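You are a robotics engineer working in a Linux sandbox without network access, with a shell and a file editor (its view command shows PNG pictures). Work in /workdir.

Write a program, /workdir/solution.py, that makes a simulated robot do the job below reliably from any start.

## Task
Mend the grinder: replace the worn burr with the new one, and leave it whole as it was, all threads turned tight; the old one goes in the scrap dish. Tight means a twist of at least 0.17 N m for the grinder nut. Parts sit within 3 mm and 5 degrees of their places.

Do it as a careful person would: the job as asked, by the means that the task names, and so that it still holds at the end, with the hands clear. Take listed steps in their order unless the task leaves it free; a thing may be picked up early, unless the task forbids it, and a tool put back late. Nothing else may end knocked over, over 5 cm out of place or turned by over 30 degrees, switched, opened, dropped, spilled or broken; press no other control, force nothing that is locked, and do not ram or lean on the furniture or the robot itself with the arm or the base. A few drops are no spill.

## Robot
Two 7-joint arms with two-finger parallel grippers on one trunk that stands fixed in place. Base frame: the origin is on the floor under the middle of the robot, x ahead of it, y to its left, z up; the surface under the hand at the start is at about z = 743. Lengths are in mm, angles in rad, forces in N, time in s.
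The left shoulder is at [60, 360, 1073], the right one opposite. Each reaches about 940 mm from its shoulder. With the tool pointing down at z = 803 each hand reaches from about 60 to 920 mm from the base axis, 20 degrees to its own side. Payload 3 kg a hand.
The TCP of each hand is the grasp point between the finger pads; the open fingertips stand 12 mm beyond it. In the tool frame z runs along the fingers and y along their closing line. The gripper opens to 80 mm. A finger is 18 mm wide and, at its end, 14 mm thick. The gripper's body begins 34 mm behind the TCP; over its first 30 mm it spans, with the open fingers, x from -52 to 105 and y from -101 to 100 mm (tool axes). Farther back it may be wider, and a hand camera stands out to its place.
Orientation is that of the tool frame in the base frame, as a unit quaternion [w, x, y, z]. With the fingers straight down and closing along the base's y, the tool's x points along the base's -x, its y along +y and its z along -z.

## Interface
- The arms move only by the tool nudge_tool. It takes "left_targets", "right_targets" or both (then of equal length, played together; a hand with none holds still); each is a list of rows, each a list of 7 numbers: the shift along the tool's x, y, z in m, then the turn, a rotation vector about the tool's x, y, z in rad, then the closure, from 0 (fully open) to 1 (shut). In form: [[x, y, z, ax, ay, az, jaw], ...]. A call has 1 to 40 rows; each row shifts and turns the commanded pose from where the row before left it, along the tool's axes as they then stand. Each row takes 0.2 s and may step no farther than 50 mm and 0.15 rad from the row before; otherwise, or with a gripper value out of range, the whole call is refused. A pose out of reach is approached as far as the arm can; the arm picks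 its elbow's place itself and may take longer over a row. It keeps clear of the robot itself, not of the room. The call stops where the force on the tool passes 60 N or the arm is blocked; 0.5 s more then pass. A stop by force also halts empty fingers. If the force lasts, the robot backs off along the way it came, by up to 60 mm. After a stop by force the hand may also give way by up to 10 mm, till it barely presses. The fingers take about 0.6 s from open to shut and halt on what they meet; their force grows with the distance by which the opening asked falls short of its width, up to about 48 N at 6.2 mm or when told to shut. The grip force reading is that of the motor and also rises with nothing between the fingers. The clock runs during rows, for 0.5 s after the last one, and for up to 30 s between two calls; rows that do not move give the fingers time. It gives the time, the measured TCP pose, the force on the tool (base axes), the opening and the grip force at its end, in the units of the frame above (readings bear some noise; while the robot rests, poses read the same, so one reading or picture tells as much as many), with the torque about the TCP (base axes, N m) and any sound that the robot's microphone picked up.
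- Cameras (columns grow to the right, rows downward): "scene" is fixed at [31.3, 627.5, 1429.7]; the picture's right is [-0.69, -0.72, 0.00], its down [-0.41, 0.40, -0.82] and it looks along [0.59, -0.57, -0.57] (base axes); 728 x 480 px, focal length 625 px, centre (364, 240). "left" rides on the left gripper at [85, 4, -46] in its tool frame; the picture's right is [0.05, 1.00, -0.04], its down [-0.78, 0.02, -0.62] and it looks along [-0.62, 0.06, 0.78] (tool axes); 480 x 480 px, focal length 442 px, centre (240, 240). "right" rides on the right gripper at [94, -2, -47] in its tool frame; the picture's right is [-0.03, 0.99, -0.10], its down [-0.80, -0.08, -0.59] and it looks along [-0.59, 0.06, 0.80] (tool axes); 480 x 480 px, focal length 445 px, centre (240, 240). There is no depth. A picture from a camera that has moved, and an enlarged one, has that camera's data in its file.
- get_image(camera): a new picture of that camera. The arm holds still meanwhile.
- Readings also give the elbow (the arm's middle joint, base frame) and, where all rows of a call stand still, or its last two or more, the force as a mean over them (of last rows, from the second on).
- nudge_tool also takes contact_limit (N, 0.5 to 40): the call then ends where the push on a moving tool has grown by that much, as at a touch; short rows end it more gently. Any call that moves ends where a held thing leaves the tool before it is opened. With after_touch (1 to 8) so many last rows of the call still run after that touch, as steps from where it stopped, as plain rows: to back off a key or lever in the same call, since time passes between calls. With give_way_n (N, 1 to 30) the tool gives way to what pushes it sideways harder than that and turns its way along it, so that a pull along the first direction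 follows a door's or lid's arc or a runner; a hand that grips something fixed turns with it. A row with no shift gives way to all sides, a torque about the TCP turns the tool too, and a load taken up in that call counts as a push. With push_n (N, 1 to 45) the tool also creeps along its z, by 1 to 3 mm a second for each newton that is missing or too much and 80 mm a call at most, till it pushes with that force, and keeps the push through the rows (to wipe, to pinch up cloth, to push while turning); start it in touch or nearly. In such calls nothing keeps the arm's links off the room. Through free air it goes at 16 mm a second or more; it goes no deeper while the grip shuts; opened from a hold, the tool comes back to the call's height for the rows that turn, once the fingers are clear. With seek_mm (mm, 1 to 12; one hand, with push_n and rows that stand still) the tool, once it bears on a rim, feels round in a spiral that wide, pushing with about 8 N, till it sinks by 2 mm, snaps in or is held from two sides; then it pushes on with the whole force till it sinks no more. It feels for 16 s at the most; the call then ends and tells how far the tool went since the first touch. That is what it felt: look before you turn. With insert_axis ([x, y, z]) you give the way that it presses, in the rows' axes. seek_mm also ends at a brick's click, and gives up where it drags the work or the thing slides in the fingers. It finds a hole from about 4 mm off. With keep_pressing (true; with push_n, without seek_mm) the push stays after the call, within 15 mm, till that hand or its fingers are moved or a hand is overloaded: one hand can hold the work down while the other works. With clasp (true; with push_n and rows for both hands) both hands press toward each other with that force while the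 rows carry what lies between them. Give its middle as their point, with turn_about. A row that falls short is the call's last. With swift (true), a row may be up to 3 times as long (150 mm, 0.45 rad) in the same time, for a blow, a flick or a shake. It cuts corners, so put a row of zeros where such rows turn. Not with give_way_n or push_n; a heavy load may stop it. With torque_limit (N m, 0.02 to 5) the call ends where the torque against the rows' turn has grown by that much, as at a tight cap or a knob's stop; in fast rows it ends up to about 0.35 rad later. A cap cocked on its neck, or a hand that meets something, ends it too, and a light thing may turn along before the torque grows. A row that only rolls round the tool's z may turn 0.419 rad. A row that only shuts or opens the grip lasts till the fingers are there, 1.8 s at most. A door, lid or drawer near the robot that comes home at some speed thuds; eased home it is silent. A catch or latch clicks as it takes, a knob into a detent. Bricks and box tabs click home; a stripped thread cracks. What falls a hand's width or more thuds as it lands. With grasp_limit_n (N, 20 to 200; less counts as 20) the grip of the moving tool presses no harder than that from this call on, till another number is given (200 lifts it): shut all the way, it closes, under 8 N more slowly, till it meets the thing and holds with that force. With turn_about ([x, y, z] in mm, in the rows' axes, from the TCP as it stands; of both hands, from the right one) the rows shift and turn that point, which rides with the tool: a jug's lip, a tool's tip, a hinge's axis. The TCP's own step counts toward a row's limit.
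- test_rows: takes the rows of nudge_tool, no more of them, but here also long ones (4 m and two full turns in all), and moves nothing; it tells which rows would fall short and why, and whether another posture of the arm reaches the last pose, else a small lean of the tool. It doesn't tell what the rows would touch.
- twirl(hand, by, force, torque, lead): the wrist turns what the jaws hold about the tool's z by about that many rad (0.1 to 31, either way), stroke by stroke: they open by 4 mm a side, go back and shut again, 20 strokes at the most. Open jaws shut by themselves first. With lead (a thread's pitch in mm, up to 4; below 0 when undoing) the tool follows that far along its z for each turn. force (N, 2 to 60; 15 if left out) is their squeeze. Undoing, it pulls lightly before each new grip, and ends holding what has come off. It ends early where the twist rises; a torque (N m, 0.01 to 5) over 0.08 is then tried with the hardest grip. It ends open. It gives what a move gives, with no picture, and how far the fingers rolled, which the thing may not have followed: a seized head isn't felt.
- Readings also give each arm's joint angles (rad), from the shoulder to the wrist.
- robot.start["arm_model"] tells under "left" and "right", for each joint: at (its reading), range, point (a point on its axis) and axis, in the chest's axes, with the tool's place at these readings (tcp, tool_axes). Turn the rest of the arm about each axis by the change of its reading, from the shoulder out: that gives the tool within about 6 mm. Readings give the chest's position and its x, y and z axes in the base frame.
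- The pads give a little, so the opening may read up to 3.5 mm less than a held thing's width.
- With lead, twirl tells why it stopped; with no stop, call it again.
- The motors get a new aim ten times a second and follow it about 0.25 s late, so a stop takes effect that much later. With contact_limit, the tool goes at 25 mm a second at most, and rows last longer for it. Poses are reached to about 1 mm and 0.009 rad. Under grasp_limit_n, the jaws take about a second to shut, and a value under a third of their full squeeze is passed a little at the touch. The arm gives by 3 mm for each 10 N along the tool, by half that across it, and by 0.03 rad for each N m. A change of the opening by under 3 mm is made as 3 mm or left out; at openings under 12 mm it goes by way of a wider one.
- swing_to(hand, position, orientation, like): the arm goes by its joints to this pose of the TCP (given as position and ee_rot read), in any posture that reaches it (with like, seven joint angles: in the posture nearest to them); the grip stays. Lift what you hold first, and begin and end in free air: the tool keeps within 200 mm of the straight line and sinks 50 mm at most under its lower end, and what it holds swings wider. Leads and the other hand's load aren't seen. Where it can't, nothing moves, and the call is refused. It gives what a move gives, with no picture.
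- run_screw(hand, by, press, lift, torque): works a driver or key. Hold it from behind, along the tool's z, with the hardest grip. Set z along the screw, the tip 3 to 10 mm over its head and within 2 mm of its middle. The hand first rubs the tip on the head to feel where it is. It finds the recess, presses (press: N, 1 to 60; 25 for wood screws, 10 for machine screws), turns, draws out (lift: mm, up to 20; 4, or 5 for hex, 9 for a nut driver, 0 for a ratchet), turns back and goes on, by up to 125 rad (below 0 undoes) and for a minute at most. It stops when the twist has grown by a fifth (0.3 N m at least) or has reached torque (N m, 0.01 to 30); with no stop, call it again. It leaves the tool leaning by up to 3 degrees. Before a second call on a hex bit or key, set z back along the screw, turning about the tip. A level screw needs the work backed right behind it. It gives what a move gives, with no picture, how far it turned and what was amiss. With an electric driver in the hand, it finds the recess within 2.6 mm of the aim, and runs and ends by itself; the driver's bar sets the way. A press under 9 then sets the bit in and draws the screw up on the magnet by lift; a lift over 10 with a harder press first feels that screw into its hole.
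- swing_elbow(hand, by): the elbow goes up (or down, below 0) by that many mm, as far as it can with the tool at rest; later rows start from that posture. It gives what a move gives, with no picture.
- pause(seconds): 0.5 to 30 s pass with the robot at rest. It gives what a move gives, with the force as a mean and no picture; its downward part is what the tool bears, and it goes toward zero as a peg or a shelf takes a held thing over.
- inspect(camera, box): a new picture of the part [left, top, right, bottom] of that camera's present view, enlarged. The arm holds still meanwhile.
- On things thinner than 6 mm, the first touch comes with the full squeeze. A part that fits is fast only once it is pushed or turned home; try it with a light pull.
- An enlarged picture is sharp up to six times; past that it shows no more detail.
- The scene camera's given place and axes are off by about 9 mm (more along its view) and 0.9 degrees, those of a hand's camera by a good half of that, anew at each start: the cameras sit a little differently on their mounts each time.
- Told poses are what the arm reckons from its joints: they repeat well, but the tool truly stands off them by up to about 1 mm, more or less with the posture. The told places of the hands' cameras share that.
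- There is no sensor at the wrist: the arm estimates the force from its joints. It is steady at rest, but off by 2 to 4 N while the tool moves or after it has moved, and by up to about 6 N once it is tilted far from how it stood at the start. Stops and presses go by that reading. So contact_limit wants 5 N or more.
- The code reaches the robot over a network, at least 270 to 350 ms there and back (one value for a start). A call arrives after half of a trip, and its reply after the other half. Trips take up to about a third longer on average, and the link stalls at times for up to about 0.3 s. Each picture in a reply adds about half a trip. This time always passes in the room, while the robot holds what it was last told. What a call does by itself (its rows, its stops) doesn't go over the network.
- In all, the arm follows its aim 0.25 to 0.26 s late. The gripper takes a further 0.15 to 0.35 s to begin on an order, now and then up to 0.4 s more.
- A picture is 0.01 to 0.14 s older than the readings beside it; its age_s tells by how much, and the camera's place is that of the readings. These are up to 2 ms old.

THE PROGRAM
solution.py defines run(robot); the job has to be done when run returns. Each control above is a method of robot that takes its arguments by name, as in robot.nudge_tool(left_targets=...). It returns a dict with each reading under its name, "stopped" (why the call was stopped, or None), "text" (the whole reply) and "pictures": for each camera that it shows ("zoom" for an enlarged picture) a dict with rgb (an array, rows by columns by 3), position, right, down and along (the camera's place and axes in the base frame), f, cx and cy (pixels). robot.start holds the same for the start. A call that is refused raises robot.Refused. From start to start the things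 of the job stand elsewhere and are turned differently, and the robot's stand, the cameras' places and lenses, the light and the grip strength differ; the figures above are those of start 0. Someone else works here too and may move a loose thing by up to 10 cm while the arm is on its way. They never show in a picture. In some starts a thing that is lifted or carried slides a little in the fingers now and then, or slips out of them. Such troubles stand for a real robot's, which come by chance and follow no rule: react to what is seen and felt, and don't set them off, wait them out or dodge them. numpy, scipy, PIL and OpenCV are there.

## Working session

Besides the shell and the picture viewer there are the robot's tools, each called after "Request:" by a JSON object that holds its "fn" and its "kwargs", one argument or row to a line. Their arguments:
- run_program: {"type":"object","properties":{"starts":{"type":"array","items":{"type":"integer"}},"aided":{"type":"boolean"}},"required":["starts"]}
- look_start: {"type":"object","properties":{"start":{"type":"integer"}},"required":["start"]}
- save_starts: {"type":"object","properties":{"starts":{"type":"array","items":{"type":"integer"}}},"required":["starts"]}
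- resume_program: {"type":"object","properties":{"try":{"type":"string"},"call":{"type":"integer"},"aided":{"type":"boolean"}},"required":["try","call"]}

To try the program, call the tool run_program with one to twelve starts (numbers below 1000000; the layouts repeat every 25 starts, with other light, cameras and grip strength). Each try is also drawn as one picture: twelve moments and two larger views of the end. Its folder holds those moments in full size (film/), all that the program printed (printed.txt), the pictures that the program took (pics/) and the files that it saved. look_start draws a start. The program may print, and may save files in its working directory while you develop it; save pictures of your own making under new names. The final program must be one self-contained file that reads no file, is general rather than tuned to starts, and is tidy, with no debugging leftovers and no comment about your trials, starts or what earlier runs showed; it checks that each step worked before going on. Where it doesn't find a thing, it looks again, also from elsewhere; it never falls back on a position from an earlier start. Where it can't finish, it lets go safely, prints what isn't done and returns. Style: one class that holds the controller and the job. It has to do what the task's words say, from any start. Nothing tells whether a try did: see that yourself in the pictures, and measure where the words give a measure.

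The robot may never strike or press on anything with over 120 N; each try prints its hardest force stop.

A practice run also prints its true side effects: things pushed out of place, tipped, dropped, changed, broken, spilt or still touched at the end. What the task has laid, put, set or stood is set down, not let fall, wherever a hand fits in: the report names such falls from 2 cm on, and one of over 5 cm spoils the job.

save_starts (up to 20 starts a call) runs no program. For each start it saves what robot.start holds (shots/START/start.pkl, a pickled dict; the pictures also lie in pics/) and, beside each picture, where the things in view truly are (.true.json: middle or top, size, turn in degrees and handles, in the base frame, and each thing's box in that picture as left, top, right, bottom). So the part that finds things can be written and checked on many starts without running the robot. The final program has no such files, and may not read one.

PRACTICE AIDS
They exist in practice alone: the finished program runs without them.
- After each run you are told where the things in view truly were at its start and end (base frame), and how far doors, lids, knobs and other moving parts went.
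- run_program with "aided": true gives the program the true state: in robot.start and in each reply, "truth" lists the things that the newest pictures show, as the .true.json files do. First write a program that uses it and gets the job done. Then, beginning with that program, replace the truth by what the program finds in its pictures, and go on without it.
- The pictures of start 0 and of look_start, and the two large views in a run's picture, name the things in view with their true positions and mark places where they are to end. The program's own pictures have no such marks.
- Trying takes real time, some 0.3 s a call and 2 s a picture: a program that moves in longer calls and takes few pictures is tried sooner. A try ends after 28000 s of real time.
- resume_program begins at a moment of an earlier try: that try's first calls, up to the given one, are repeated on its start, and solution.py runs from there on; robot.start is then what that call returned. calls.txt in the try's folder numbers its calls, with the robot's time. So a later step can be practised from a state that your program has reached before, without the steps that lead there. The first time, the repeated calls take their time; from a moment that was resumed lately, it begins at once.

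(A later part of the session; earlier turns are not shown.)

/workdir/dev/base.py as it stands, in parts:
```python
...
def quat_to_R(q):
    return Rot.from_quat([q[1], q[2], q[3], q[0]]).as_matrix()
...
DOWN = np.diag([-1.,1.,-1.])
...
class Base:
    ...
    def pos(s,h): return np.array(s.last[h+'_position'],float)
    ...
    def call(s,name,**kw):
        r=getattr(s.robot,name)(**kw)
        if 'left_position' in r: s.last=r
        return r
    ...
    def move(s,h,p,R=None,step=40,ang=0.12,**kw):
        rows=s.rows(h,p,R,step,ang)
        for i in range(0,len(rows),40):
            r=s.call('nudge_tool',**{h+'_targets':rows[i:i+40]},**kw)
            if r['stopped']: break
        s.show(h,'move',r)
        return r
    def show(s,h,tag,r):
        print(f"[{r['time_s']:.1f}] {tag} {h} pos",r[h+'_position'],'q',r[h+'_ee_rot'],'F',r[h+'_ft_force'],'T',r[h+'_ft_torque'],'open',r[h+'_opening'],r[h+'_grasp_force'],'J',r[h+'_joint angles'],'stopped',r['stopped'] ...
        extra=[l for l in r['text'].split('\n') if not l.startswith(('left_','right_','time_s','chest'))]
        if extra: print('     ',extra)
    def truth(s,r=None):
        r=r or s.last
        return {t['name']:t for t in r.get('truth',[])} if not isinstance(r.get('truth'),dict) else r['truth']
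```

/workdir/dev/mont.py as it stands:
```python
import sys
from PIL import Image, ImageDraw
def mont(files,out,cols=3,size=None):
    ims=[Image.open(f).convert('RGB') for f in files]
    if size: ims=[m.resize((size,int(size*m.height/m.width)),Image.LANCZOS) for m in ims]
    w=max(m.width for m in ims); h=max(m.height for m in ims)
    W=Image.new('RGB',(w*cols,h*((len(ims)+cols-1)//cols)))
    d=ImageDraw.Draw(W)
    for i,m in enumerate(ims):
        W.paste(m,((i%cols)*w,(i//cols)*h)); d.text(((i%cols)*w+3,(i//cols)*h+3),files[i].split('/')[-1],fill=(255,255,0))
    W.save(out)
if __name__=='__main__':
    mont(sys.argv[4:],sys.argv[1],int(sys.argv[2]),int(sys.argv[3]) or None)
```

View /workdir/pics/a.png

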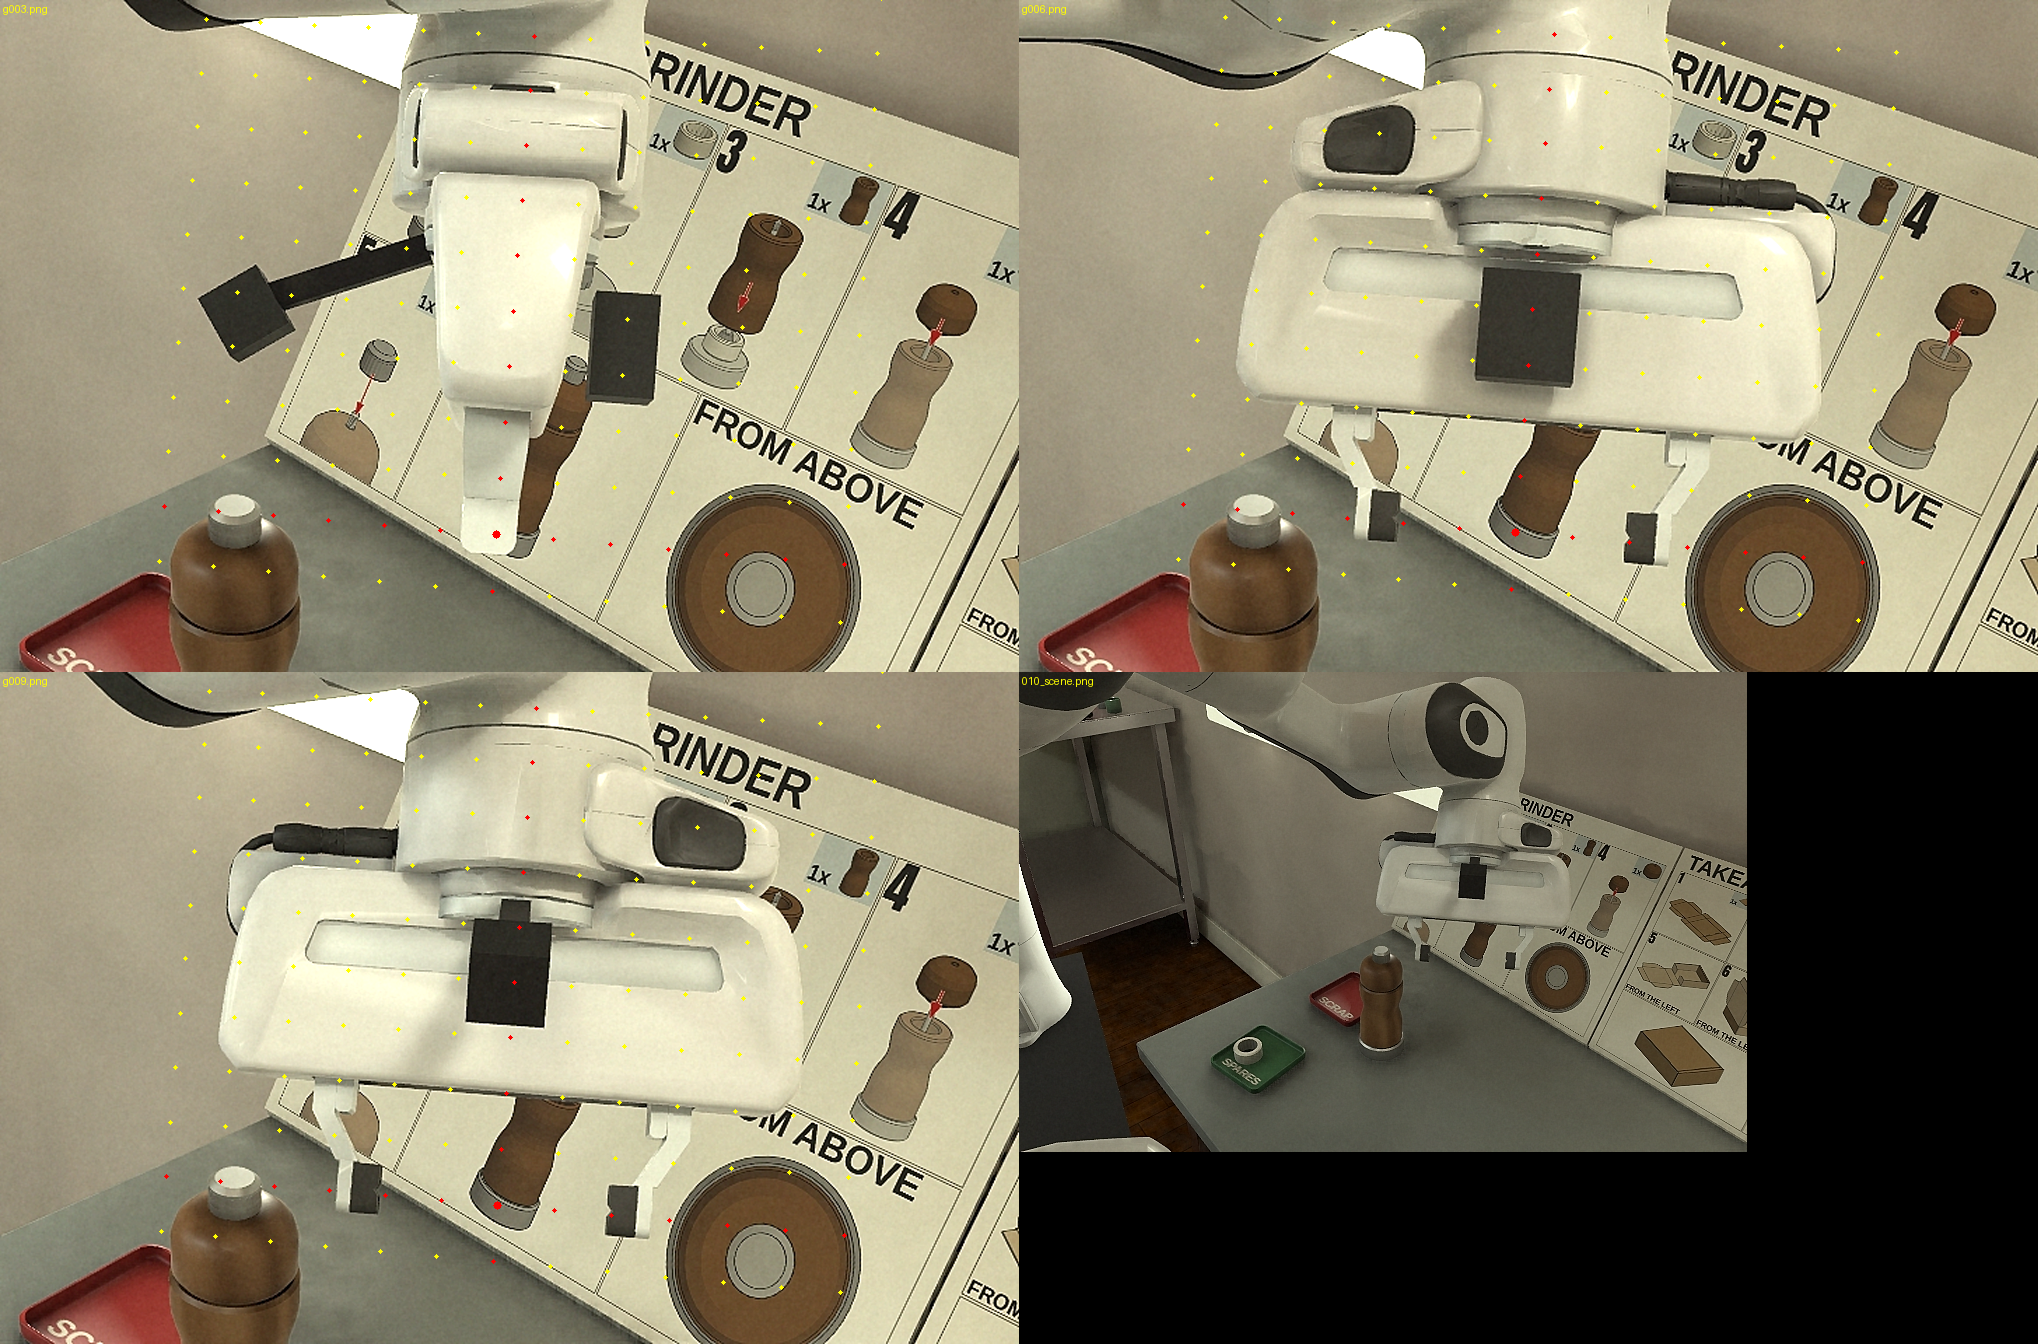

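```bash
cd /workdir; cat > dev/t2.py <<'EOF'
import sys; sys.path.insert(0,'dev')
from base import *
np.set_printoptions(precision=2,suppress=True,linewidth=200)
for i in range(25):
    d=pickle.load(open(f'shots/{i}/start.pkl','rb'))
    o=[]
    for h in ('left','right'):
        R=quat_to_R(d[h+'_ee_rot']); p=np.array(d[h+'_position']); c=d['pictures'][h]
        o+= [R.T@(c['position']-p), R.T@c['along'], (R.T@c['right']), c['f']]
    print(i,*o)
EOF
python3 dev/t2.py
cat >> dev/base.py <<'EOF'
    def tr(s,cam='scene',names=('grinder foot','grinder barrel','grinder head','grinder nut','burr','worn burr'),box=None):
        r=s.robot.get_image(camera=cam) if box is None else s.robot.inspect(camera=cam,box=box)
        T={t['name']:t for t in r.get('truth',[])}
        print('   TRUE',' | '.join(f"{n[-6:]} {T[n]['centre']} y{T[n]['yaw']} t{T[n].get('tilt')}" for n in names if n in T))
        return T
    def grip(s,h,opening,**kw):
        s.jaw[h]=float(np.clip(1-opening/80,0,1))
        r=s.call('nudge_tool',**{h+'_targets':[[0,0,0,0,0,0,s.jaw[h]]]},**kw); s.show(h,'grip',r); return r
    def nud(s,h,rows,**kw):
        r=s.call('nudge_tool',**{h+'_targets':[[*map(float,x),s.jaw[h]] for x in rows]},**kw); s.show(h,'nudge',r); return r
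EOF
cat > dev/p1.py <<'EOF'
def run(robot):
    b=Base(robot); h='right'
    T=b.truth(); nut=T['grinder nut']; P=np.array(nut['centre'])
    b.move('left',[450,350,1150],DOWN)
    b.move(h,P+[0,0,60],DOWN)
    b.grip(h,40)
    robot.inspect(camera=h,box=[120,240,360,480])
    b.move(h,P+[0,0,6],DOWN)
    for i in range(2): b.nud(h,[[0]*6]*2)
    b.move(h,P+[0,0,6],DOWN)
    b.tr(box=[290,240,440,400])
    b.grip(h,0)
    b.tr(box=[290,240,440,400])
    r=b.nud(h,[[0,0,0,0,0,-0.1]]*3)
    b.tr(box=[290,240,440,400])
    r=b.nud(h,[[0,0,0,0,0,0]]*6,push_n=25,keep_pressing=True)
    r=b.nud(h,[[0,0,0,0,0,-0.05]]*4,push_n=25,keep_pressing=True)
    b.tr(box=[290,240,440,400])
    r=b.nud(h,[[0,0,0,0,0,-0.1]]*8,push_n=25)
    b.tr(box=[290,240,440,400])
    r=b.call('twirl',hand=h,by=-6,lead=-1.5); b.show(h,'twirl',r)
    b.tr(box=[290,240,440,400])
    r=b.call('twirl',hand=h,by=-20,lead=-1.5); b.show(h,'twirl',r)
    b.tr(box=[290,240,440,400])
EOF
cat dev/base.py dev/p1.py > solution.py
```

```text
0 [ 85.1   4.4 -46.7] [-0.62  0.06  0.78] [ 0.05  1.   -0.04] 441.5 [ 95.2  -2.6 -46.3] [-0.59  0.06  0.8 ] [-0.03  0.99 -0.1 ] 444.7
1 [ 86.3   5.7 -49. ] [-0.57 -0.06  0.82] [-0.09  1.    0.01] 491.3 [ 86.01   5.62 -43.59] [-0.51  0.02  0.86] [ 0.01  1.   -0.02] 428.0
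2 [ 90.29   0.5  -45.32] [-0.59 -0.06  0.81] [0.05 0.99 0.1 ] 409.1 [ 87.7    0.53 -46.  ] [-0.58  0.05  0.82] [ 0.08  1.   -0.  ] 438.2
3 [ 85.4   5.2 -44.7] [-0.6  -0.04  0.8 ] [-0.04  1.    0.02] 436.3 [ 88.2    1.28 -42.3 ] [-0.58  0.03  0.82] [0.08 1.   0.02] 435.8
4 [ 89.   -4.3 -49.3] [-0.59 -0.03  0.8 ] [0.01 1.   0.05] 445.7 [ 83.6  -6.5 -42.5] [-0.61  0.01  0.79] [-0.05  1.   -0.04] 484.9
5 [ 88.59  -5.39 -45.91] [-0.54 -0.06  0.84] [-0.06  1.    0.03] 468.1 [ 94.9  -1.5 -44.6] [-0.58 -0.01  0.81] [0.02 1.   0.03] 436.3
6 [ 96.2   -0.1  -48.61] [-0.54 -0.04  0.84] [-0.07  1.    0.  ] 402.2 [ 96.22  -3.12 -46.19] [-0.49  0.03  0.87] [-0.02  1.   -0.04] 451.3
7 [ 90.   -3.1 -45.1] [-0.54 -0.    0.84] [0.02 1.   0.02] 468.2 [ 87.8    2.3  -47.68] [-0.62 -0.03  0.78] [0.03 1.   0.06] 445.4
8 [ 91.6   1.2 -49.9] [-0.5  -0.04  0.86] [-0.02  1.    0.04] 471.5 [ 84.8  -6.5 -43.5] [-0.59  0.02  0.8 ] [ 0.03  1.   -0.  ] 408.3
9 [ 91.4   5.4 -48.6] [-0.52 -0.02  0.85] [-0.08  1.   -0.03] 499.3 [ 92.79   0.6  -47.01] [-0.51  0.02  0.86] [ 0.03  1.   -0.01] 410.4
10 [ 93.21   2.41 -45.8 ] [-0.62  0.04  0.79] [-0.01  1.   -0.06] 499.4 [ 85.6    1.27 -44.  ] [-0.62  0.03  0.78] [0.06 1.   0.01] 461.1
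11 [ 87.3  -0.2 -47.7] [-0.51 -0.02  0.86] [-0.01  1.    0.01] 490.6 [ 94.    -2.01 -43.7 ] [-0.56 -0.04  0.83] [-0.07  1.   -0.  ] 461.1
12 [ 92.61  -5.91 -46.51] [-0.5  -0.06  0.86] [-0.09  1.    0.02] 483.4 [ 87.01  -0.61 -47.08] [-0.62 -0.    0.79] [0.06 1.   0.05] 481.2
13 [ 88.49  -4.58 -45.8 ] [-0.51 -0.    0.86] [0.   1.   0.01] 426.1 [ 86.82  -3.83 -45.17] [-0.62 -0.01  0.78] [-0.08  1.   -0.05] 411.4
14 [ 85.7   1.4 -46.4] [-0.53 -0.07  0.84] [-0.09  1.    0.02] 457.5 [ 86.    3.6 -43.1] [-0.61 -0.02  0.79] [-0.03  1.    0.  ] 448.6
15 [ 86.79  -4.67 -43.  ] [-0.62 -0.    0.79] [-0.06  1.   -0.04] 472.3 [ 90.6   -2.2  -44.59] [-0.5  -0.01  0.87] [-0.06  1.   -0.02] 415.4
16 [ 89.7  -4.6 -45.4] [-0.59  0.03  0.81] [ 0.04  1.   -0.  ] 498.4 [ 91.7  -6.2 -45.7] [-0.61 -0.06  0.79] [-0.07  1.    0.02] 488.5
17 [ 90.2  -2.9 -47.4] [-0.49  0.01  0.87] [-0.08  0.99 -0.06] 438.1 [ 84.6  -3.6 -43. ] [-0.55 -0.06  0.83] [0.01 1.   0.08] 467.9
18 [ 90.   -0.8 -46.3] [-0.59 -0.04  0.81] [0.06 0.99 0.09] 472.8 [ 88.6  -4.  -47.5] [-0.61  0.01  0.79] [0.03 1.   0.01] 496.7
19 [ 90.8   2.3 -47.5] [-0.59 -0.07  0.81] [-0.03  1.    0.06] 405.2 [ 94.61   4.31 -47.79] [-0.55  0.06  0.83] [ 0.01  1.   -0.06] 404.4
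20 [ 87.   -3.5 -45.5] [-0.59  0.03  0.8 ] [ 0.01  1.   -0.02] 400.3 [ 86.6    3.87 -43.87] [-0.53 -0.05  0.84] [-0.03  1.    0.04] 466.1
21 [ 90.52  -5.22 -46.68] [-0.55  0.01  0.84] [0.07 1.   0.03] 432.2 [ 89.71  -1.21 -46.18] [-0.59 -0.02  0.81] [0.04 1.   0.05] 474.5
22 [ 89.68  -5.58 -47.52] [-0.51 -0.04  0.86] [0.06 0.99 0.09] 465.0 [ 87.49  -2.68 -46.71] [-0.5   0.01  0.87] [-0.05  1.   -0.04] 486.3
23 [ 83.8  -3.1 -43.1] [-0.5   0.04  0.86] [0.11 0.99 0.02] 419.5 [ 86.8   4.2 -46. ] [-0.5  -0.06  0.87] [0.02 1.   0.08] 437.6
24 [ 85.39   0.5  -43.13] [-0.56  0.02  0.83] [-0.01  1.   -0.03] 430.5 [ 91.4  -6.6 -45.4] [-0.57  0.02  0.82] [0.08 1.   0.02] 471.9
```

Request:
{"fn": "run_program", "kwargs": {
  "starts": [12],
  "aided": true
}}

```text
start 12: the program ran to its end; ended at 122 s after 22 calls; force stops 0; side effects: none; picture: runs/006_start12/film.png
truly, at the start (base frame, mm): grinder foot middle [513.0, 28.0, 818.0], turned -41.0 degrees; burr middle [336.0, 95.0, 751.0], turned -8.0 degrees; grinder barrel middle [513.0, 28.0, 806.0], turned -41.0 degrees; grinder head middle [513.0, 28.0, 868.0], turned -41.0 degrees; grinder nut middle [513.0, 28.0, 897.0], turned -41.0 degrees; mill scrap top [521.0, 143.0, 742.0], turned -74.0 degrees; scrap dish middle [521.0, 143.0, 744.0], turned -74.0 degrees; box leaflet middle [913.0, -312.0, 874.0], turned -78.0 degrees; grinder leaflet middle [825.0, 114.0, 874.0], turned -78.0 degrees; spares dish middle [347.0, 82.0, 744.0], turned -67.0 degrees
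truly, at the end (base frame, mm): grinder foot middle [514.0, 25.0, 818.0], turned -8.0 degrees; burr middle [336.0, 95.0, 751.0], turned -8.0 degrees; grinder barrel middle [514.0, 25.0, 806.0], turned -8.0 degrees; grinder head middle [515.0, 24.0, 868.0], turned -8.0 degrees; grinder nut middle [514.0, 25.0, 901.0], turned -136.0 degrees; mill scrap top [521.0, 143.0, 742.0], turned -74.0 degrees; scrap dish middle [521.0, 143.0, 744.0], turned -74.0 degrees; spares dish middle [347.0, 82.0, 744.0], turned -67.0 degrees; grinder leaflet middle [825.0, 114.0, 874.0], turned -78.0 degrees
-0.05, 0.01, -0.15] open 22.1 58.9 J [0.476, 0.374, 0.239, 2.039, -0.131, 0.742, 0.492] stopped None
      ["right joints allow a turn about the tool's z of: [1.745, -4.712]"]
   TRUE r foot [513.0, 27.0, 818.0] y-36.0 t0 | barrel [513.0, 27.0, 806.0] y-36.0 t0 | r head [513.0, 27.0, 868.0] y-36.0 t0 | er nut [513.0, 27.0, 897.0] y-24.0 t0 | burr [336.0, 95.0, 751.0] y-8.0 t0
[16.0] nudge right pos [514.0, 28.6, 903.2] q [0.003, -0.149, 0.989, 0.0] F [-3.2, -5.6, 24.8] T [-0.2, 0.13, -0.19] open 22.1 59.3 J [0.48, 0.377, 0.236, 2.037, -0.134, 0.74, 0.499] stopped None
      ["right joints allow a turn about the tool's z of: [1.745, -4.712]"]
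[17.6] nudge right pos [514.2, 28.5, 903.2] q [0.005, -0.246, 0.969, 0.001] F [-4.9, -4.3, 23.5] T [-0.26, -0.02, -0.13] open 22.1 59.0 J [0.445, 0.377, 0.271, 2.04, -0.15, 0.731, 0.311] stopped None
      ["right joints allow a turn about the tool's z of: [1.92, -4.538]"]
   TRUE r foot [514.0, 28.0, 818.0] y-36.0 t0 | barrel [514.0, 28.0, 806.0] y-36.0 t0 | r head [514.0, 28.0, 868.0] y-36.0 t0 | er nut [514.0, 28.0, 897.0] y-13.0 t0 | burr [336.0, 95.0, 751.0] y-8.0 t0
[20.5] nudge right pos [514.4, 29.5, 903.4] q [0.002, -0.604, 0.797, 0.002] F [-4.0, -5.5, 23.5] T [0.04, -0.01, -0.07] open 22.1 58.7 J [0.316, 0.4, 0.407, 2.03, -0.223, 0.75, -0.44] stopped None
      ["right joints allow a turn about the tool's z of: [3.316, -3.665]"]
   TRUE r foot [514.0, 28.0, 819.0] y-36.0 t1 | barrel [514.0, 28.0, 807.0] y-36.0 t1 | r head [514.0, 29.0, 868.0] y-36.0 t1 | er nut [514.0, 29.0, 897.0] y33.0 t1 | burr [336.0, 95.0, 751.0] y-8.0 t0
[45.0] twirl right pos [514.1, 27.2, 903.5] q [0.002, 0.871, 0.492, -0.002] F [-0.6, 0.1, 1.2] T [-0.06, -0.1, -0.13] open 35.7 0.1 J [-0.127, 0.557, 0.887, 2.007, -0.579, 0.852, -3.082] stopped None
      ['fingers rolled: -6.004', 'strokes: 3']
   TRUE r foot [513.0, 27.0, 818.0] y-23.0 t0 | barrel [514.0, 27.0, 806.0] y-23.0 t0 | r head [514.0, 27.0, 868.0] y-23.0 t0 | er nut [513.0, 27.0, 898.0] y19.0 t0 | burr [336.0, 95.0, 751.0] y-8.0 t0
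[121.6] twirl right pos [513.9, 25.2, 907.5] q [0.006, 0.766, 0.643, 0.006] F [-0.9, -0.4, 1.2] T [0.07, -0.19, -0.08] open 35.4 0.1 J [-0.176, 0.565, 0.937, 2.021, -0.625, 0.853, -3.423] stopped None
      ['fingers rolled: -16.057', 'strokes: 6']
   TRUE r foot [514.0, 25.0, 818.0] y-8.0 t0 | barrel [514.0, 25.0, 806.0] y-8.0 t0 | r head [515.0, 24.0, 868.0] y-8.0 t0 | er nut [514.0, 25.0, 901.0] y-136.0 t0 | burr [336.0, 95.0, 751.0] y-8.0 t0
```

```bash
cd /workdir; cat runs/006_start12/printed.txt | grep -v "joints allow"; cat runs/006_start12/calls.txt | tr '\n' ';'; ls runs/006_start12/pics | grep png; python3 dev/mont.py pics/a.png 3 640 runs/006_start12/pics/*zoom.png
```

```text
[1.3] move left pos [450.3, 349.7, 1149.6] q [0.0, -0.001, 1.0, -0.001] F [0.3, 0.4, 0.0] T [-0.1, 0.09, 0.03] open 79.9 0.1 J [0.014, -0.534, 0.01, 2.393, 0.007, 1.281, 0.023] stopped None
[3.5] move right pos [512.5, 28.2, 956.8] q [0.001, 0.001, 1.0, 0.0] F [-1.0, -1.9, 1.5] T [0.22, -0.04, -0.14] open 79.9 0.0 J [0.515, 0.279, 0.204, 2.018, -0.077, 0.85, 0.763] stopped None
[4.9] grip right pos [512.6, 28.1, 957.1] q [0.001, 0.0, 1.0, 0.001] F [-1.4, -1.5, 1.3] T [0.26, -0.08, -0.11] open 40.1 0.0 J [0.513, 0.279, 0.204, 2.018, -0.075, 0.85, 0.759] stopped None
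[6.5] move right pos [512.5, 27.0, 902.9] q [-0.001, 0.0, 1.0, -0.003] F [-1.2, 0.9, 0.7] T [-0.07, -0.14, -0.05] open 40.1 0.1 J [0.522, 0.37, 0.192, 2.04, -0.106, 0.745, 0.778] stopped None
[7.7] nudge right pos [512.5, 26.9, 903.2] q [-0.001, 0.0, 1.0, -0.003] F [-1.0, 0.9, 0.6] T [-0.06, -0.14, -0.09] open 40.1 0.0 J [0.522, 0.368, 0.192, 2.04, -0.106, 0.745, 0.78] stopped None
[8.9] nudge right pos [512.5, 26.9, 903.1] q [-0.001, 0.0, 1.0, -0.003] F [-0.9, 1.0, 0.6] T [-0.06, -0.13, -0.09] open 40.1 0.1 J [0.522, 0.37, 0.192, 2.04, -0.106, 0.745, 0.78] stopped None
[9.9] move right pos [513.5, 28.3, 903.2] q [0.002, 0.0, 1.0, 0.001] F [-1.8, 0.3, 0.0] T [-0.09, -0.18, -0.07] open 40.1 0.1 J [0.522, 0.37, 0.192, 2.042, -0.103, 0.735, 0.777] stopped None
   TRUE r foot [513.0, 28.0, 818.0] y-41.0 t0 | barrel [513.0, 28.0, 806.0] y-41.0 t0 | r head [513.0, 28.0, 868.0] y-41.0 t0 | er nut [513.0, 28.0, 897.0] y-41.0 t0 | burr [336.0, 95.0, 751.0] y-8.0 t0
[11.8] grip right pos [513.4, 28.6, 903.1] q [0.002, 0.0, 1.0, 0.001] F [-1.9, 1.6, -0.1] T [-0.09, -0.25, -0.07] open 22.1 59.1 J [0.522, 0.37, 0.192, 2.04, -0.105, 0.737, 0.778] stopped None
   TRUE r foot [513.0, 28.0, 818.0] y-41.0 t0 | barrel [513.0, 28.0, 806.0] y-41.0 t0 | r head [513.0, 28.0, 868.0] y-41.0 t0 | er nut [513.0, 28.0, 897.0] y-41.0 t0 | burr [336.0, 95.0, 751.0] y-8.0 t0
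[13.6] nudge right pos [513.5, 27.9, 903.1] q [0.0, -0.151, 0.988, -0.001] F [1.0, -0.4, 2.4] T [-0.05, 0.01, -0.15] open 22.1 58.9 J [0.476, 0.374, 0.239, 2.039, -0.131, 0.742, 0.492] stopped None
   TRUE r foot [513.0, 27.0, 818.0] y-36.0 t0 | barrel [513.0, 27.0, 806.0] y-36.0 t0 | r head [513.0, 27.0, 868.0] y-36.0 t0 | er nut [513.0, 27.0, 897.0] y-24.0 t0 | burr [336.0, 95.0, 751.0] y-8.0 t0
[16.0] nudge right pos [514.0, 28.6, 903.2] q [0.003, -0.149, 0.989, 0.0] F [-3.2, -5.6, 24.8] T [-0.2, 0.13, -0.19] open 22.1 59.3 J [0.48, 0.377, 0.236, 2.037, -0.134, 0.74, 0.499] stopped None
[17.6] nudge right pos [514.2, 28.5, 903.2] q [0.005, -0.246, 0.969, 0.001] F [-4.9, -4.3, 23.5] T [-0.26, -0.02, -0.13] open 22.1 59.0 J [0.445, 0.377, 0.271, 2.04, -0.15, 0.731, 0.311] stopped None
   TRUE r foot [514.0, 28.0, 818.0] y-36.0 t0 | barrel [514.0, 28.0, 806.0] y-36.0 t0 | r head [514.0, 28.0, 868.0] y-36.0 t0 | er nut [514.0, 28.0, 897.0] y-13.0 t0 | burr [336.0, 95.0, 751.0] y-8.0 t0
[20.5] nudge right pos [514.4, 29.5, 903.4] q [0.002, -0.604, 0.797, 0.002] F [-4.0, -5.5, 23.5] T [0.04, -0.01, -0.07] open 22.1 58.7 J [0.316, 0.4, 0.407, 2.03, -0.223, 0.75, -0.44] stopped None
   TRUE r foot [514.0, 28.0, 819.0] y-36.0 t1 | barrel [514.0, 28.0, 807.0] y-36.0 t1 | r head [514.0, 29.0, 868.0] y-36.0 t1 | er nut [514.0, 29.0, 897.0] y33.0 t1 | burr [336.0, 95.0, 751.0] y-8.0 t0
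[45.0] twirl right pos [514.1, 27.2, 903.5] q [0.002, 0.871, 0.492, -0.002] F [-0.6, 0.1, 1.2] T [-0.06, -0.1, -0.13] open 35.7 0.1 J [-0.127, 0.557, 0.887, 2.007, -0.579, 0.852, -3.082] stopped None
      ['fingers rolled: -6.004', 'strokes: 3']
   TRUE r foot [513.0, 27.0, 818.0] y-23.0 t0 | barrel [514.0, 27.0, 806.0] y-23.0 t0 | r head [514.0, 27.0, 868.0] y-23.0 t0 | er nut [513.0, 27.0, 898.0] y19.0 t0 | burr [336.0, 95.0, 751.0] y-8.0 t0
[121.6] twirl right pos [513.9, 25.2, 907.5] q [0.006, 0.766, 0.643, 0.006] F [-0.9, -0.4, 1.2] T [0.07, -0.19, -0.08] open 35.4 0.1 J [-0.176, 0.565, 0.937, 2.021, -0.625, 0.853, -3.423] stopped None
      ['fingers rolled: -16.057', 'strokes: 6']
   TRUE r foot [514.0, 25.0, 818.0] y-8.0 t0 | barrel [514.0, 25.0, 806.0] y-8.0 t0 | r head [515.0, 24.0, 868.0] y-8.0 t0 | er nut [514.0, 25.0, 901.0] y-136.0 t0 | burr [336.0, 95.0, 751.0] y-8.0 t0
1 1.3 s nudge_tool;2 3.5 s nudge_tool;3 4.9 s nudge_tool;4 5.2 s inspect;5 6.5 s nudge_tool;6 7.7 s nudge_tool;7 8.9 s nudge_tool;8 9.9 s nudge_tool;9 10.2 s inspect;10 11.8 s nudge_tool;11 12.1 s inspect;12 13.6 s nudge_tool;13 13.9 s inspect;14 16.0 s nudge_tool;15 17.6 s nudge_tool;16 17.9 s inspect;17 20.5 s nudge_tool;18 20.8 s inspect;19 45.0 s twirl;20 45.3 s inspect;21 121.6 s twirl;22 121.8 s inspect;000_left.png
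000_right.png
000_scene.png
004_zoom.png
010_zoom.png
013_zoom.png
015_zoom.png
019_zoom.png
021_zoom.png
024_zoom.png
027_zoom.png
```

View /workdir/pics/a.png

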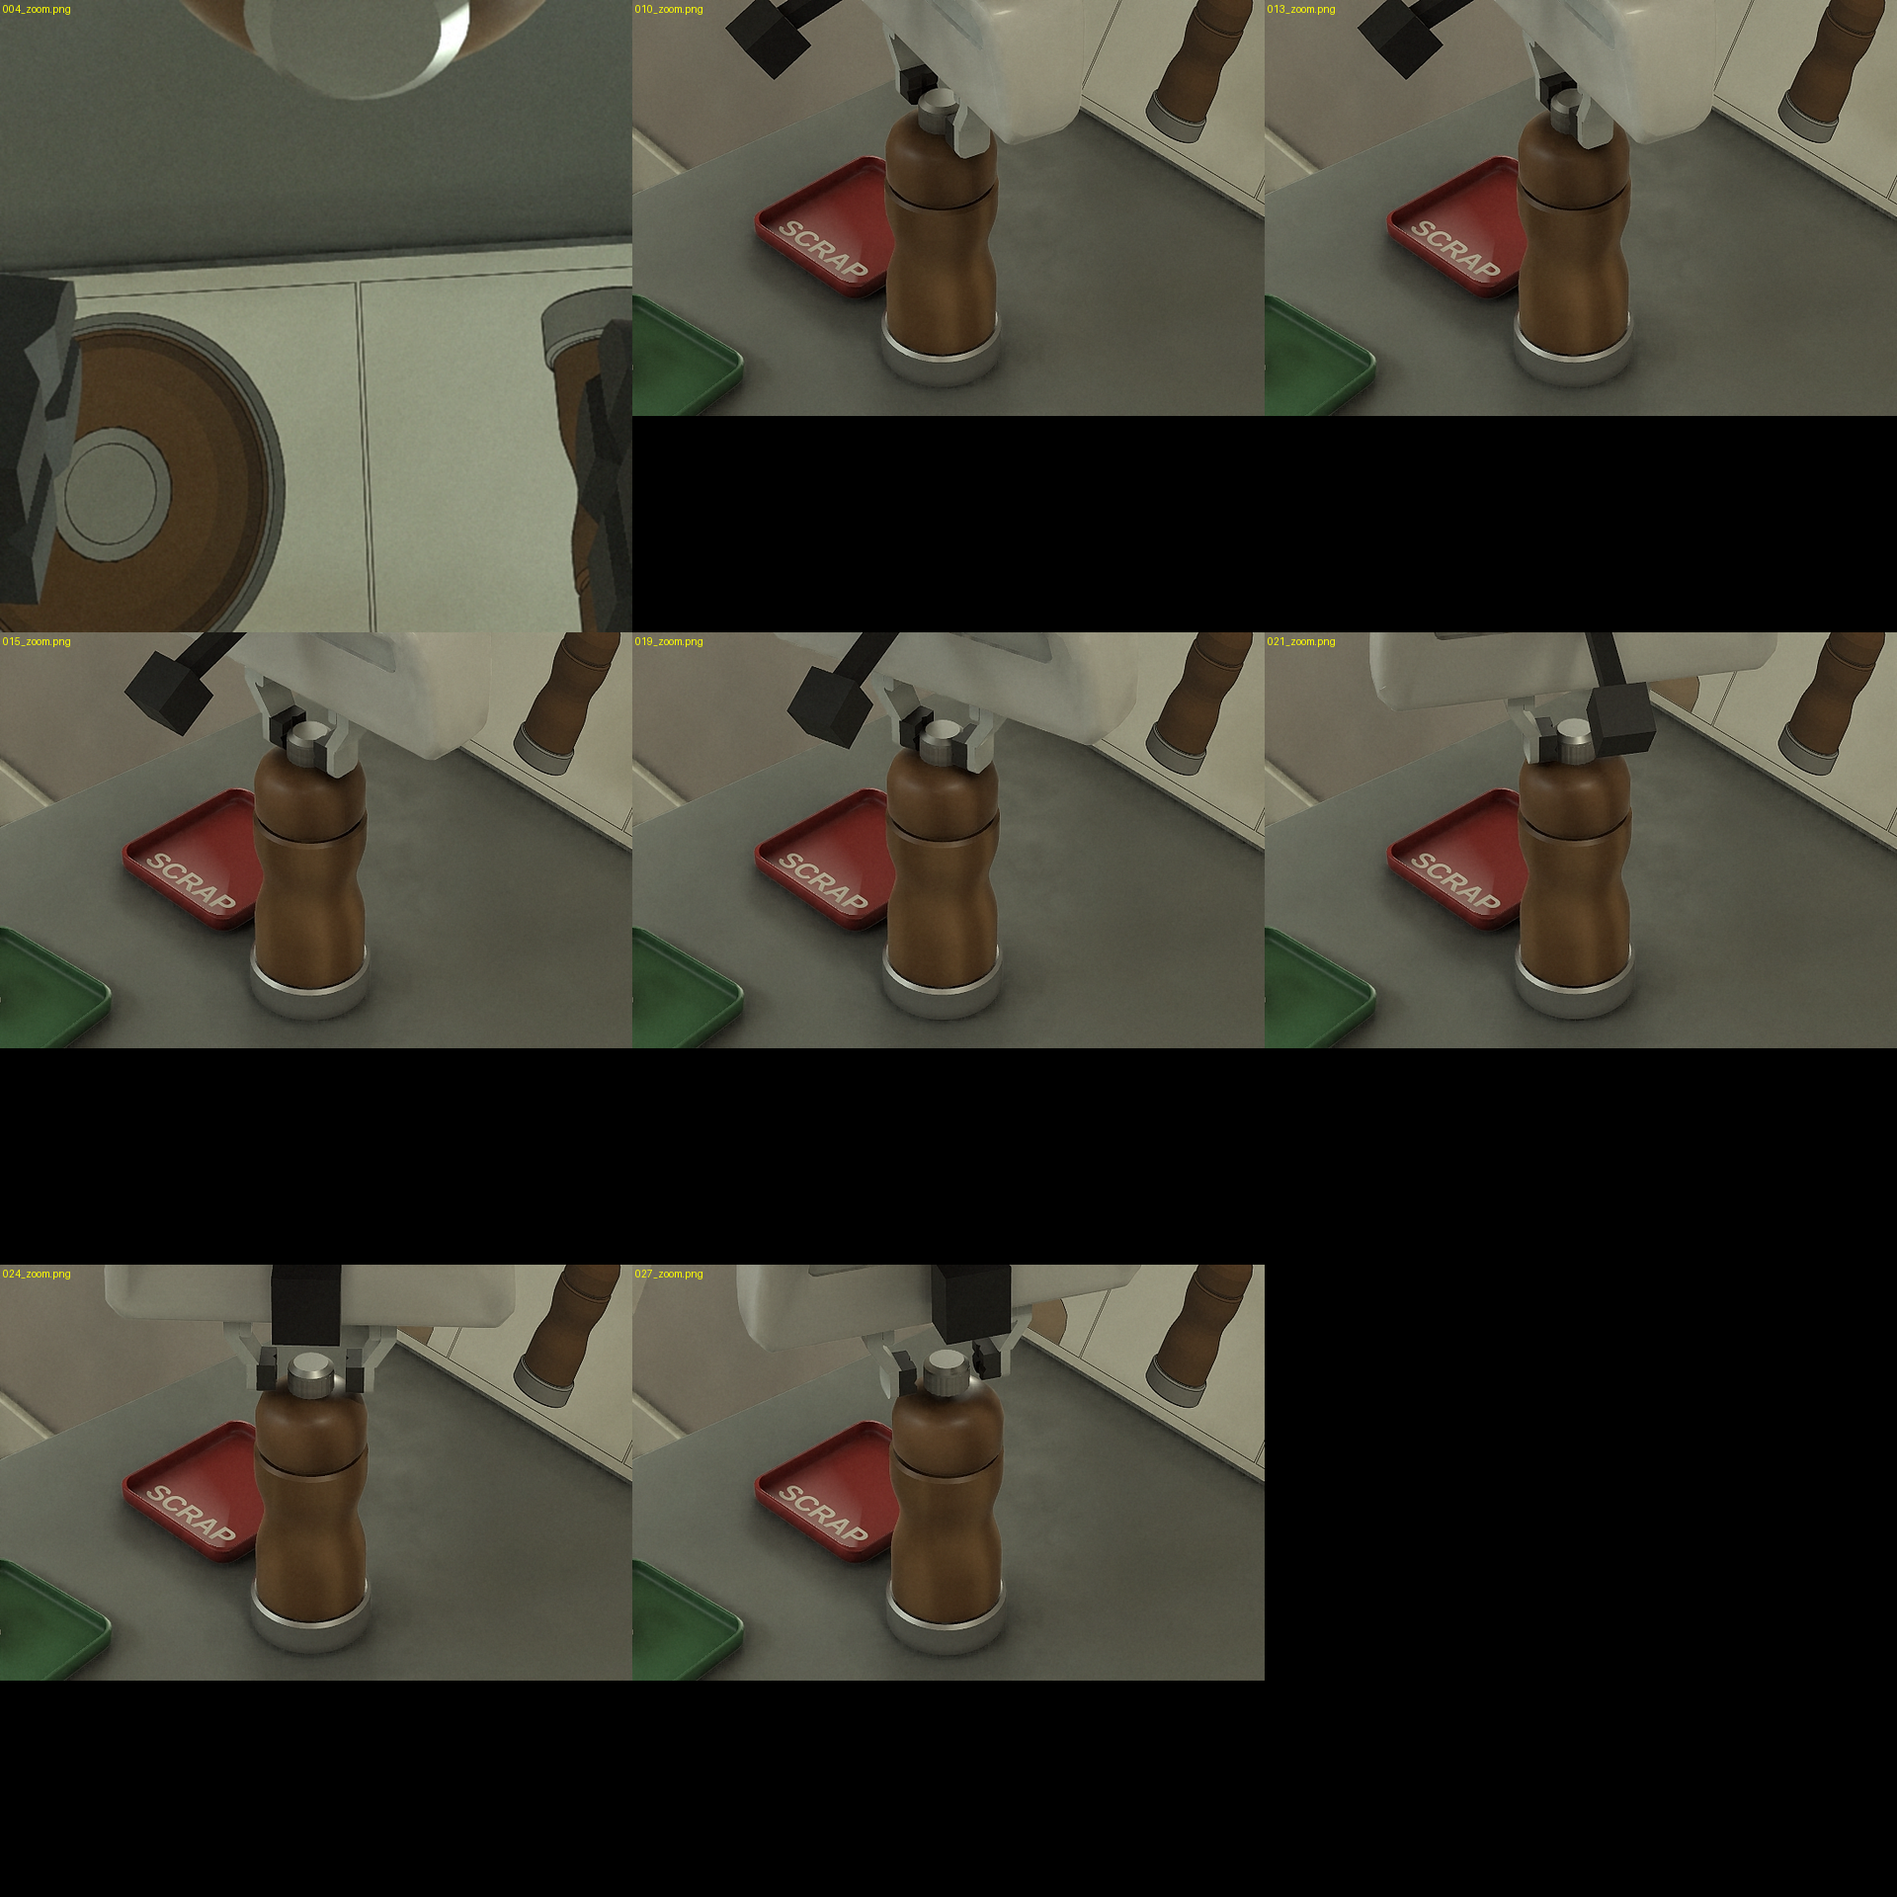

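```bash
cd /workdir; cat >> dev/base.py <<'EOF'

def side_R(az,dip):
    z=np.array([np.cos(az)*np.cos(dip),np.sin(az)*np.cos(dip),-np.sin(dip)])
    x=np.array([np.cos(az)*np.sin(dip),np.sin(az)*np.sin(dip),np.cos(dip)])
    return np.stack([x,np.cross(z,x),z],1)
def rodr(a,t):
    K=np.array([[0,-a[2],a[1]],[a[2],0,-a[0]],[-a[1],a[0],0]])
    return np.eye(3)+np.sin(t)*K+(1-np.cos(t))*K@K
class Kin:
    def __init__(s,start,h):
        m=start['arm_model'][h]; c=np.array(start['chest position'])
        s.q0=np.array(m['at']); s.lim=np.array(m['range']); s.P=np.array(m['point'])+c; s.A=np.array(m['axis']); s.A/=np.linalg.norm(s.A,axis=1)[:,None]
        s.tcp=np.array(m['tcp'])+c; s.R0=Rot.from_matrix(np.array(m['tool_axes']).T).as_matrix()
    def fk(s,q):
        R=np.eye(3); t=np.zeros(3); P=[];A=[]
        for i in range(7):
            p=R@s.P[i]+t; a=R@s.A[i]; P.append(p);A.append(a)
            Q=rodr(a,q[i]-s.q0[i]); R=Q@R; t=Q@(t-p)+p
        return R@s.tcp+t,R@s.R0,np.array(P),np.array(A)
    def ik(s,p,R,q,n=60):
        q=np.array(q,float)
        for i in range(n):
            t,Rt,P,A=s.fk(q)
            e=np.r_[(p-t)/300,Rot.from_matrix(R@Rt.T).as_rotvec()]
            if np.abs(e).max()<1e-3: return q
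            J=np.r_[np.cross(A,t-P).T/300,A.T]
            dq=J.T@np.linalg.solve(J@J.T+1e-3*np.eye(6),e)
            q=np.clip(q+dq*min(1,0.4/np.abs(dq).max()),s.lim[:,0],s.lim[:,1])
        return None
EOF
cat > dev/t3.py <<'EOF'
import sys; sys.path.insert(0,'dev')
from base import *
np.set_printoptions(precision=2,suppress=True,linewidth=200)
d=pickle.load(open('shots/12/start.pkl','rb')); k=Kin(d,'right')
print(k.fk([0.522, 0.37, 0.192, 2.04, -0.106, 0.745, 0.778])[:2])
rng=np.random.default_rng(0)
for G in [(513,28),(764,-15),(347,-161),(401,61),(554,-223)]:
  for az in (0,30,50,70,90,110):
    R=side_R(np.radians(az),np.radians(22)); p=np.array([*G,738+34.])
    sols=[]
    for t in range(25):
        q=k.ik(p,R,rng.uniform(k.lim[:,0],k.lim[:,1])*0.5+0.5*np.array([0,0.5,0,2,0,1.2,-0.8]))
        if q is None: continue
        _,_,P,A=k.fk(q); m=np.minimum(q-k.lim[:,0],k.lim[:,1]-q).min()
        sols.append((min(m,0.4)+min(P[4][2]-738-60,40)/100,m,P[4][2]-738,P[3][2]-738,q))
    sols.sort(key=lambda a:-a[0])
    print(G,az,len(sols),*([f'margin {sols[0][1]:.2f} wrist z {sols[0][2]:.0f} elbow z {sols[0][3]:.0f}',sols[0][4]] if sols else []))
EOF
python3 dev/t3.py
```

```text
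(array([512.64,  27.42, 902.87]), array([[-1., -0., -0.],
       [-0.,  1., -0.],
       [ 0., -0., -1.]]))
(513, 28) 0 19 margin 0.53 wrist z 182 elbow z 498 [ 0.23  0.84  0.65  2.18 -2.34  1.34 -0.53]
(513, 28) 30 6 margin 0.05 wrist z 187 elbow z 501 [ 1.5   0.83 -0.66  2.19 -2.82  0.77  0.4 ]
(513, 28) 50 6 margin 0.02 wrist z 184 elbow z 491 [-0.16  0.87  0.72  2.19  2.84  0.77 -0.48]
(513, 28) 70 14 margin 0.41 wrist z 188 elbow z 529 [ 0.91  0.69 -0.32  2.2   2.45  1.08  0.35]
(513, 28) 90 16 margin 0.86 wrist z 190 elbow z 488 [-0.13  0.87  0.65  2.05  1.65  0.65  0.28]
(513, 28) 110 19 margin 0.62 wrist z 172 elbow z 428 [-0.36  1.11  0.87  1.97  0.76  0.63  0.74]
(764, -15) 0 11 margin 0.60 wrist z 190 elbow z 405 [ 0.89  1.13 -0.53  1.37 -2.09  0.39 -0.29]
(764, -15) 30 0
(764, -15) 50 18 margin 0.41 wrist z 177 elbow z 426 [ 0.64  1.04 -0.29  1.47  2.46  0.74  0.65]
(764, -15) 70 13 margin 0.42 wrist z 170 elbow z 363 [-0.22  1.31  0.84  1.39  1.11  0.36  0.78]
(764, -15) 90 13 margin 0.51 wrist z 163 elbow z 368 [0.17 1.22 0.16 1.13 1.31 1.04 0.9 ]
(764, -15) 110 0
(347, -161) 0 22 margin 0.27 wrist z 188 elbow z 540 [-1.16 -0.69  2.38  2.76 -2.03  0.8   0.36]
(347, -161) 30 5 margin 0.18 wrist z 154 elbow z 427 [ 2.34  1.1  -0.8   2.86 -2.54  0.95  1.02]
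(347, -161) 50 11 margin 0.30 wrist z 135 elbow z 352 [-1.38  1.35  0.85  2.74  2.48  0.51 -1.28]
(347, -161) 70 19 margin 0.28 wrist z 188 elbow z 537 [-0.79  0.71  0.78  2.76  2.02  0.79 -0.36]
(347, -161) 90 23 margin 0.35 wrist z 193 elbow z 557 [-0.6   0.61  0.65  2.68  1.56  0.83 -0.05]
(347, -161) 110 21 margin 0.49 wrist z 193 elbow z 550 [ 0.8   0.63 -0.61  2.54  1.52  1.53  0.04]
(401, 61) 0 17 margin 0.79 wrist z 189 elbow z 537 [ 0.91  0.66  0.23  2.24 -1.95  1.21 -0.31]
(401, 61) 30 10 margin 0.33 wrist z 190 elbow z 518 [-1.36 -0.76  2.47  2.32 -2.53  0.77  0.29]
(401, 61) 50 0
(401, 61) 70 16 margin 0.28 wrist z 189 elbow z 516 [-0.02  0.78  0.69  2.33  2.58  0.78 -0.33]
(401, 61) 90 19 margin 0.80 wrist z 193 elbow z 485 [-0.19  0.91  0.84  2.23  1.98  0.54 -0.1 ]
(401, 61) 110 19 margin 0.86 wrist z 189 elbow z 496 [-0.08  0.85  0.71  2.18  1.39  0.69  0.33]
(554, -223) 0 10 margin 0.21 wrist z 182 elbow z 498 [-1.76 -0.86  2.33  2.42 -2.65  0.79  0.53]
(554, -223) 30 9 margin 0.18 wrist z 186 elbow z 521 [-0.7   0.76  0.72  2.44  2.68  0.86 -0.42]
(554, -223) 50 9 margin 0.65 wrist z 193 elbow z 551 [-0.29  0.6   0.32  2.39  2.22  0.94  0.03]
(554, -223) 70 15 margin 0.75 wrist z 191 elbow z 543 [-0.22  0.63  0.2   2.29  1.75  1.02  0.23]
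(554, -223) 90 17 margin 0.89 wrist z 186 elbow z 512 [-0.53  0.77  0.49  2.15  1.15  0.95  0.42]
(554, -223) 110 22 margin 0.93 wrist z 188 elbow z 497 [ 0.15  0.8  -0.22  1.91  1.17  1.5   0.36]
```

```bash
cd /workdir; sed -i "s/if not l.startswith(('left_','right_','time_s','chest'))/if not l.startswith(('left_','right_','time_s','chest')) and 'joints allow' not in l/" dev/base.py
cat >> dev/base.py <<'EOF'
def _fine(s,h,p,R=None,n=3,**kw):
    r=s.move(h,p,R,**kw)
    for i in range(n):
        if r['stopped'] or np.linalg.norm(s.pos(h)-p)<0.45: break
        r=s.move(h,s.pos(h)+0.7*(np.array(p)-s.pos(h)),R)
    return r
Base.fine=_fine
EOF
cat > dev/p1.py <<'EOF'
def run(robot):
    b=Base(robot); h='right'; box=[290,240,440,400]; Z=738
    P=b.pos(h)
    b.move(h,P,DOWN,ang=0.14)
    T=b.tr(box=box); G=np.array(T['grinder nut']['centre'])
    b.fine(h,G+[0,0,6],DOWN)
    b.grip(h,0,grasp_limit_n=25)
    b.move(h,b.pos(h)+[0,0,4],step=2); T=b.tr(box=box)
    if T['grinder foot']['centre'][2]>819:
        print('still on')
        b.move(h,b.pos(h)-[0,0,4],step=2)
        r=b.call('twirl',hand=h,by=-10,lead=-1.25); b.show(h,'twirl',r)
        T=b.tr(box=box)
        if r['right_opening']>26: return
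        b.jaw[h]=1
    b.move(h,b.pos(h)+[0,0,25],step=10); T=b.tr(box=box)
    robot.get_image(camera=h)
    robot.inspect(camera=h,box=[120,240,360,480])
EOF
cat dev/base.py dev/p1.py > solution.py
```

```text
(no output)
```

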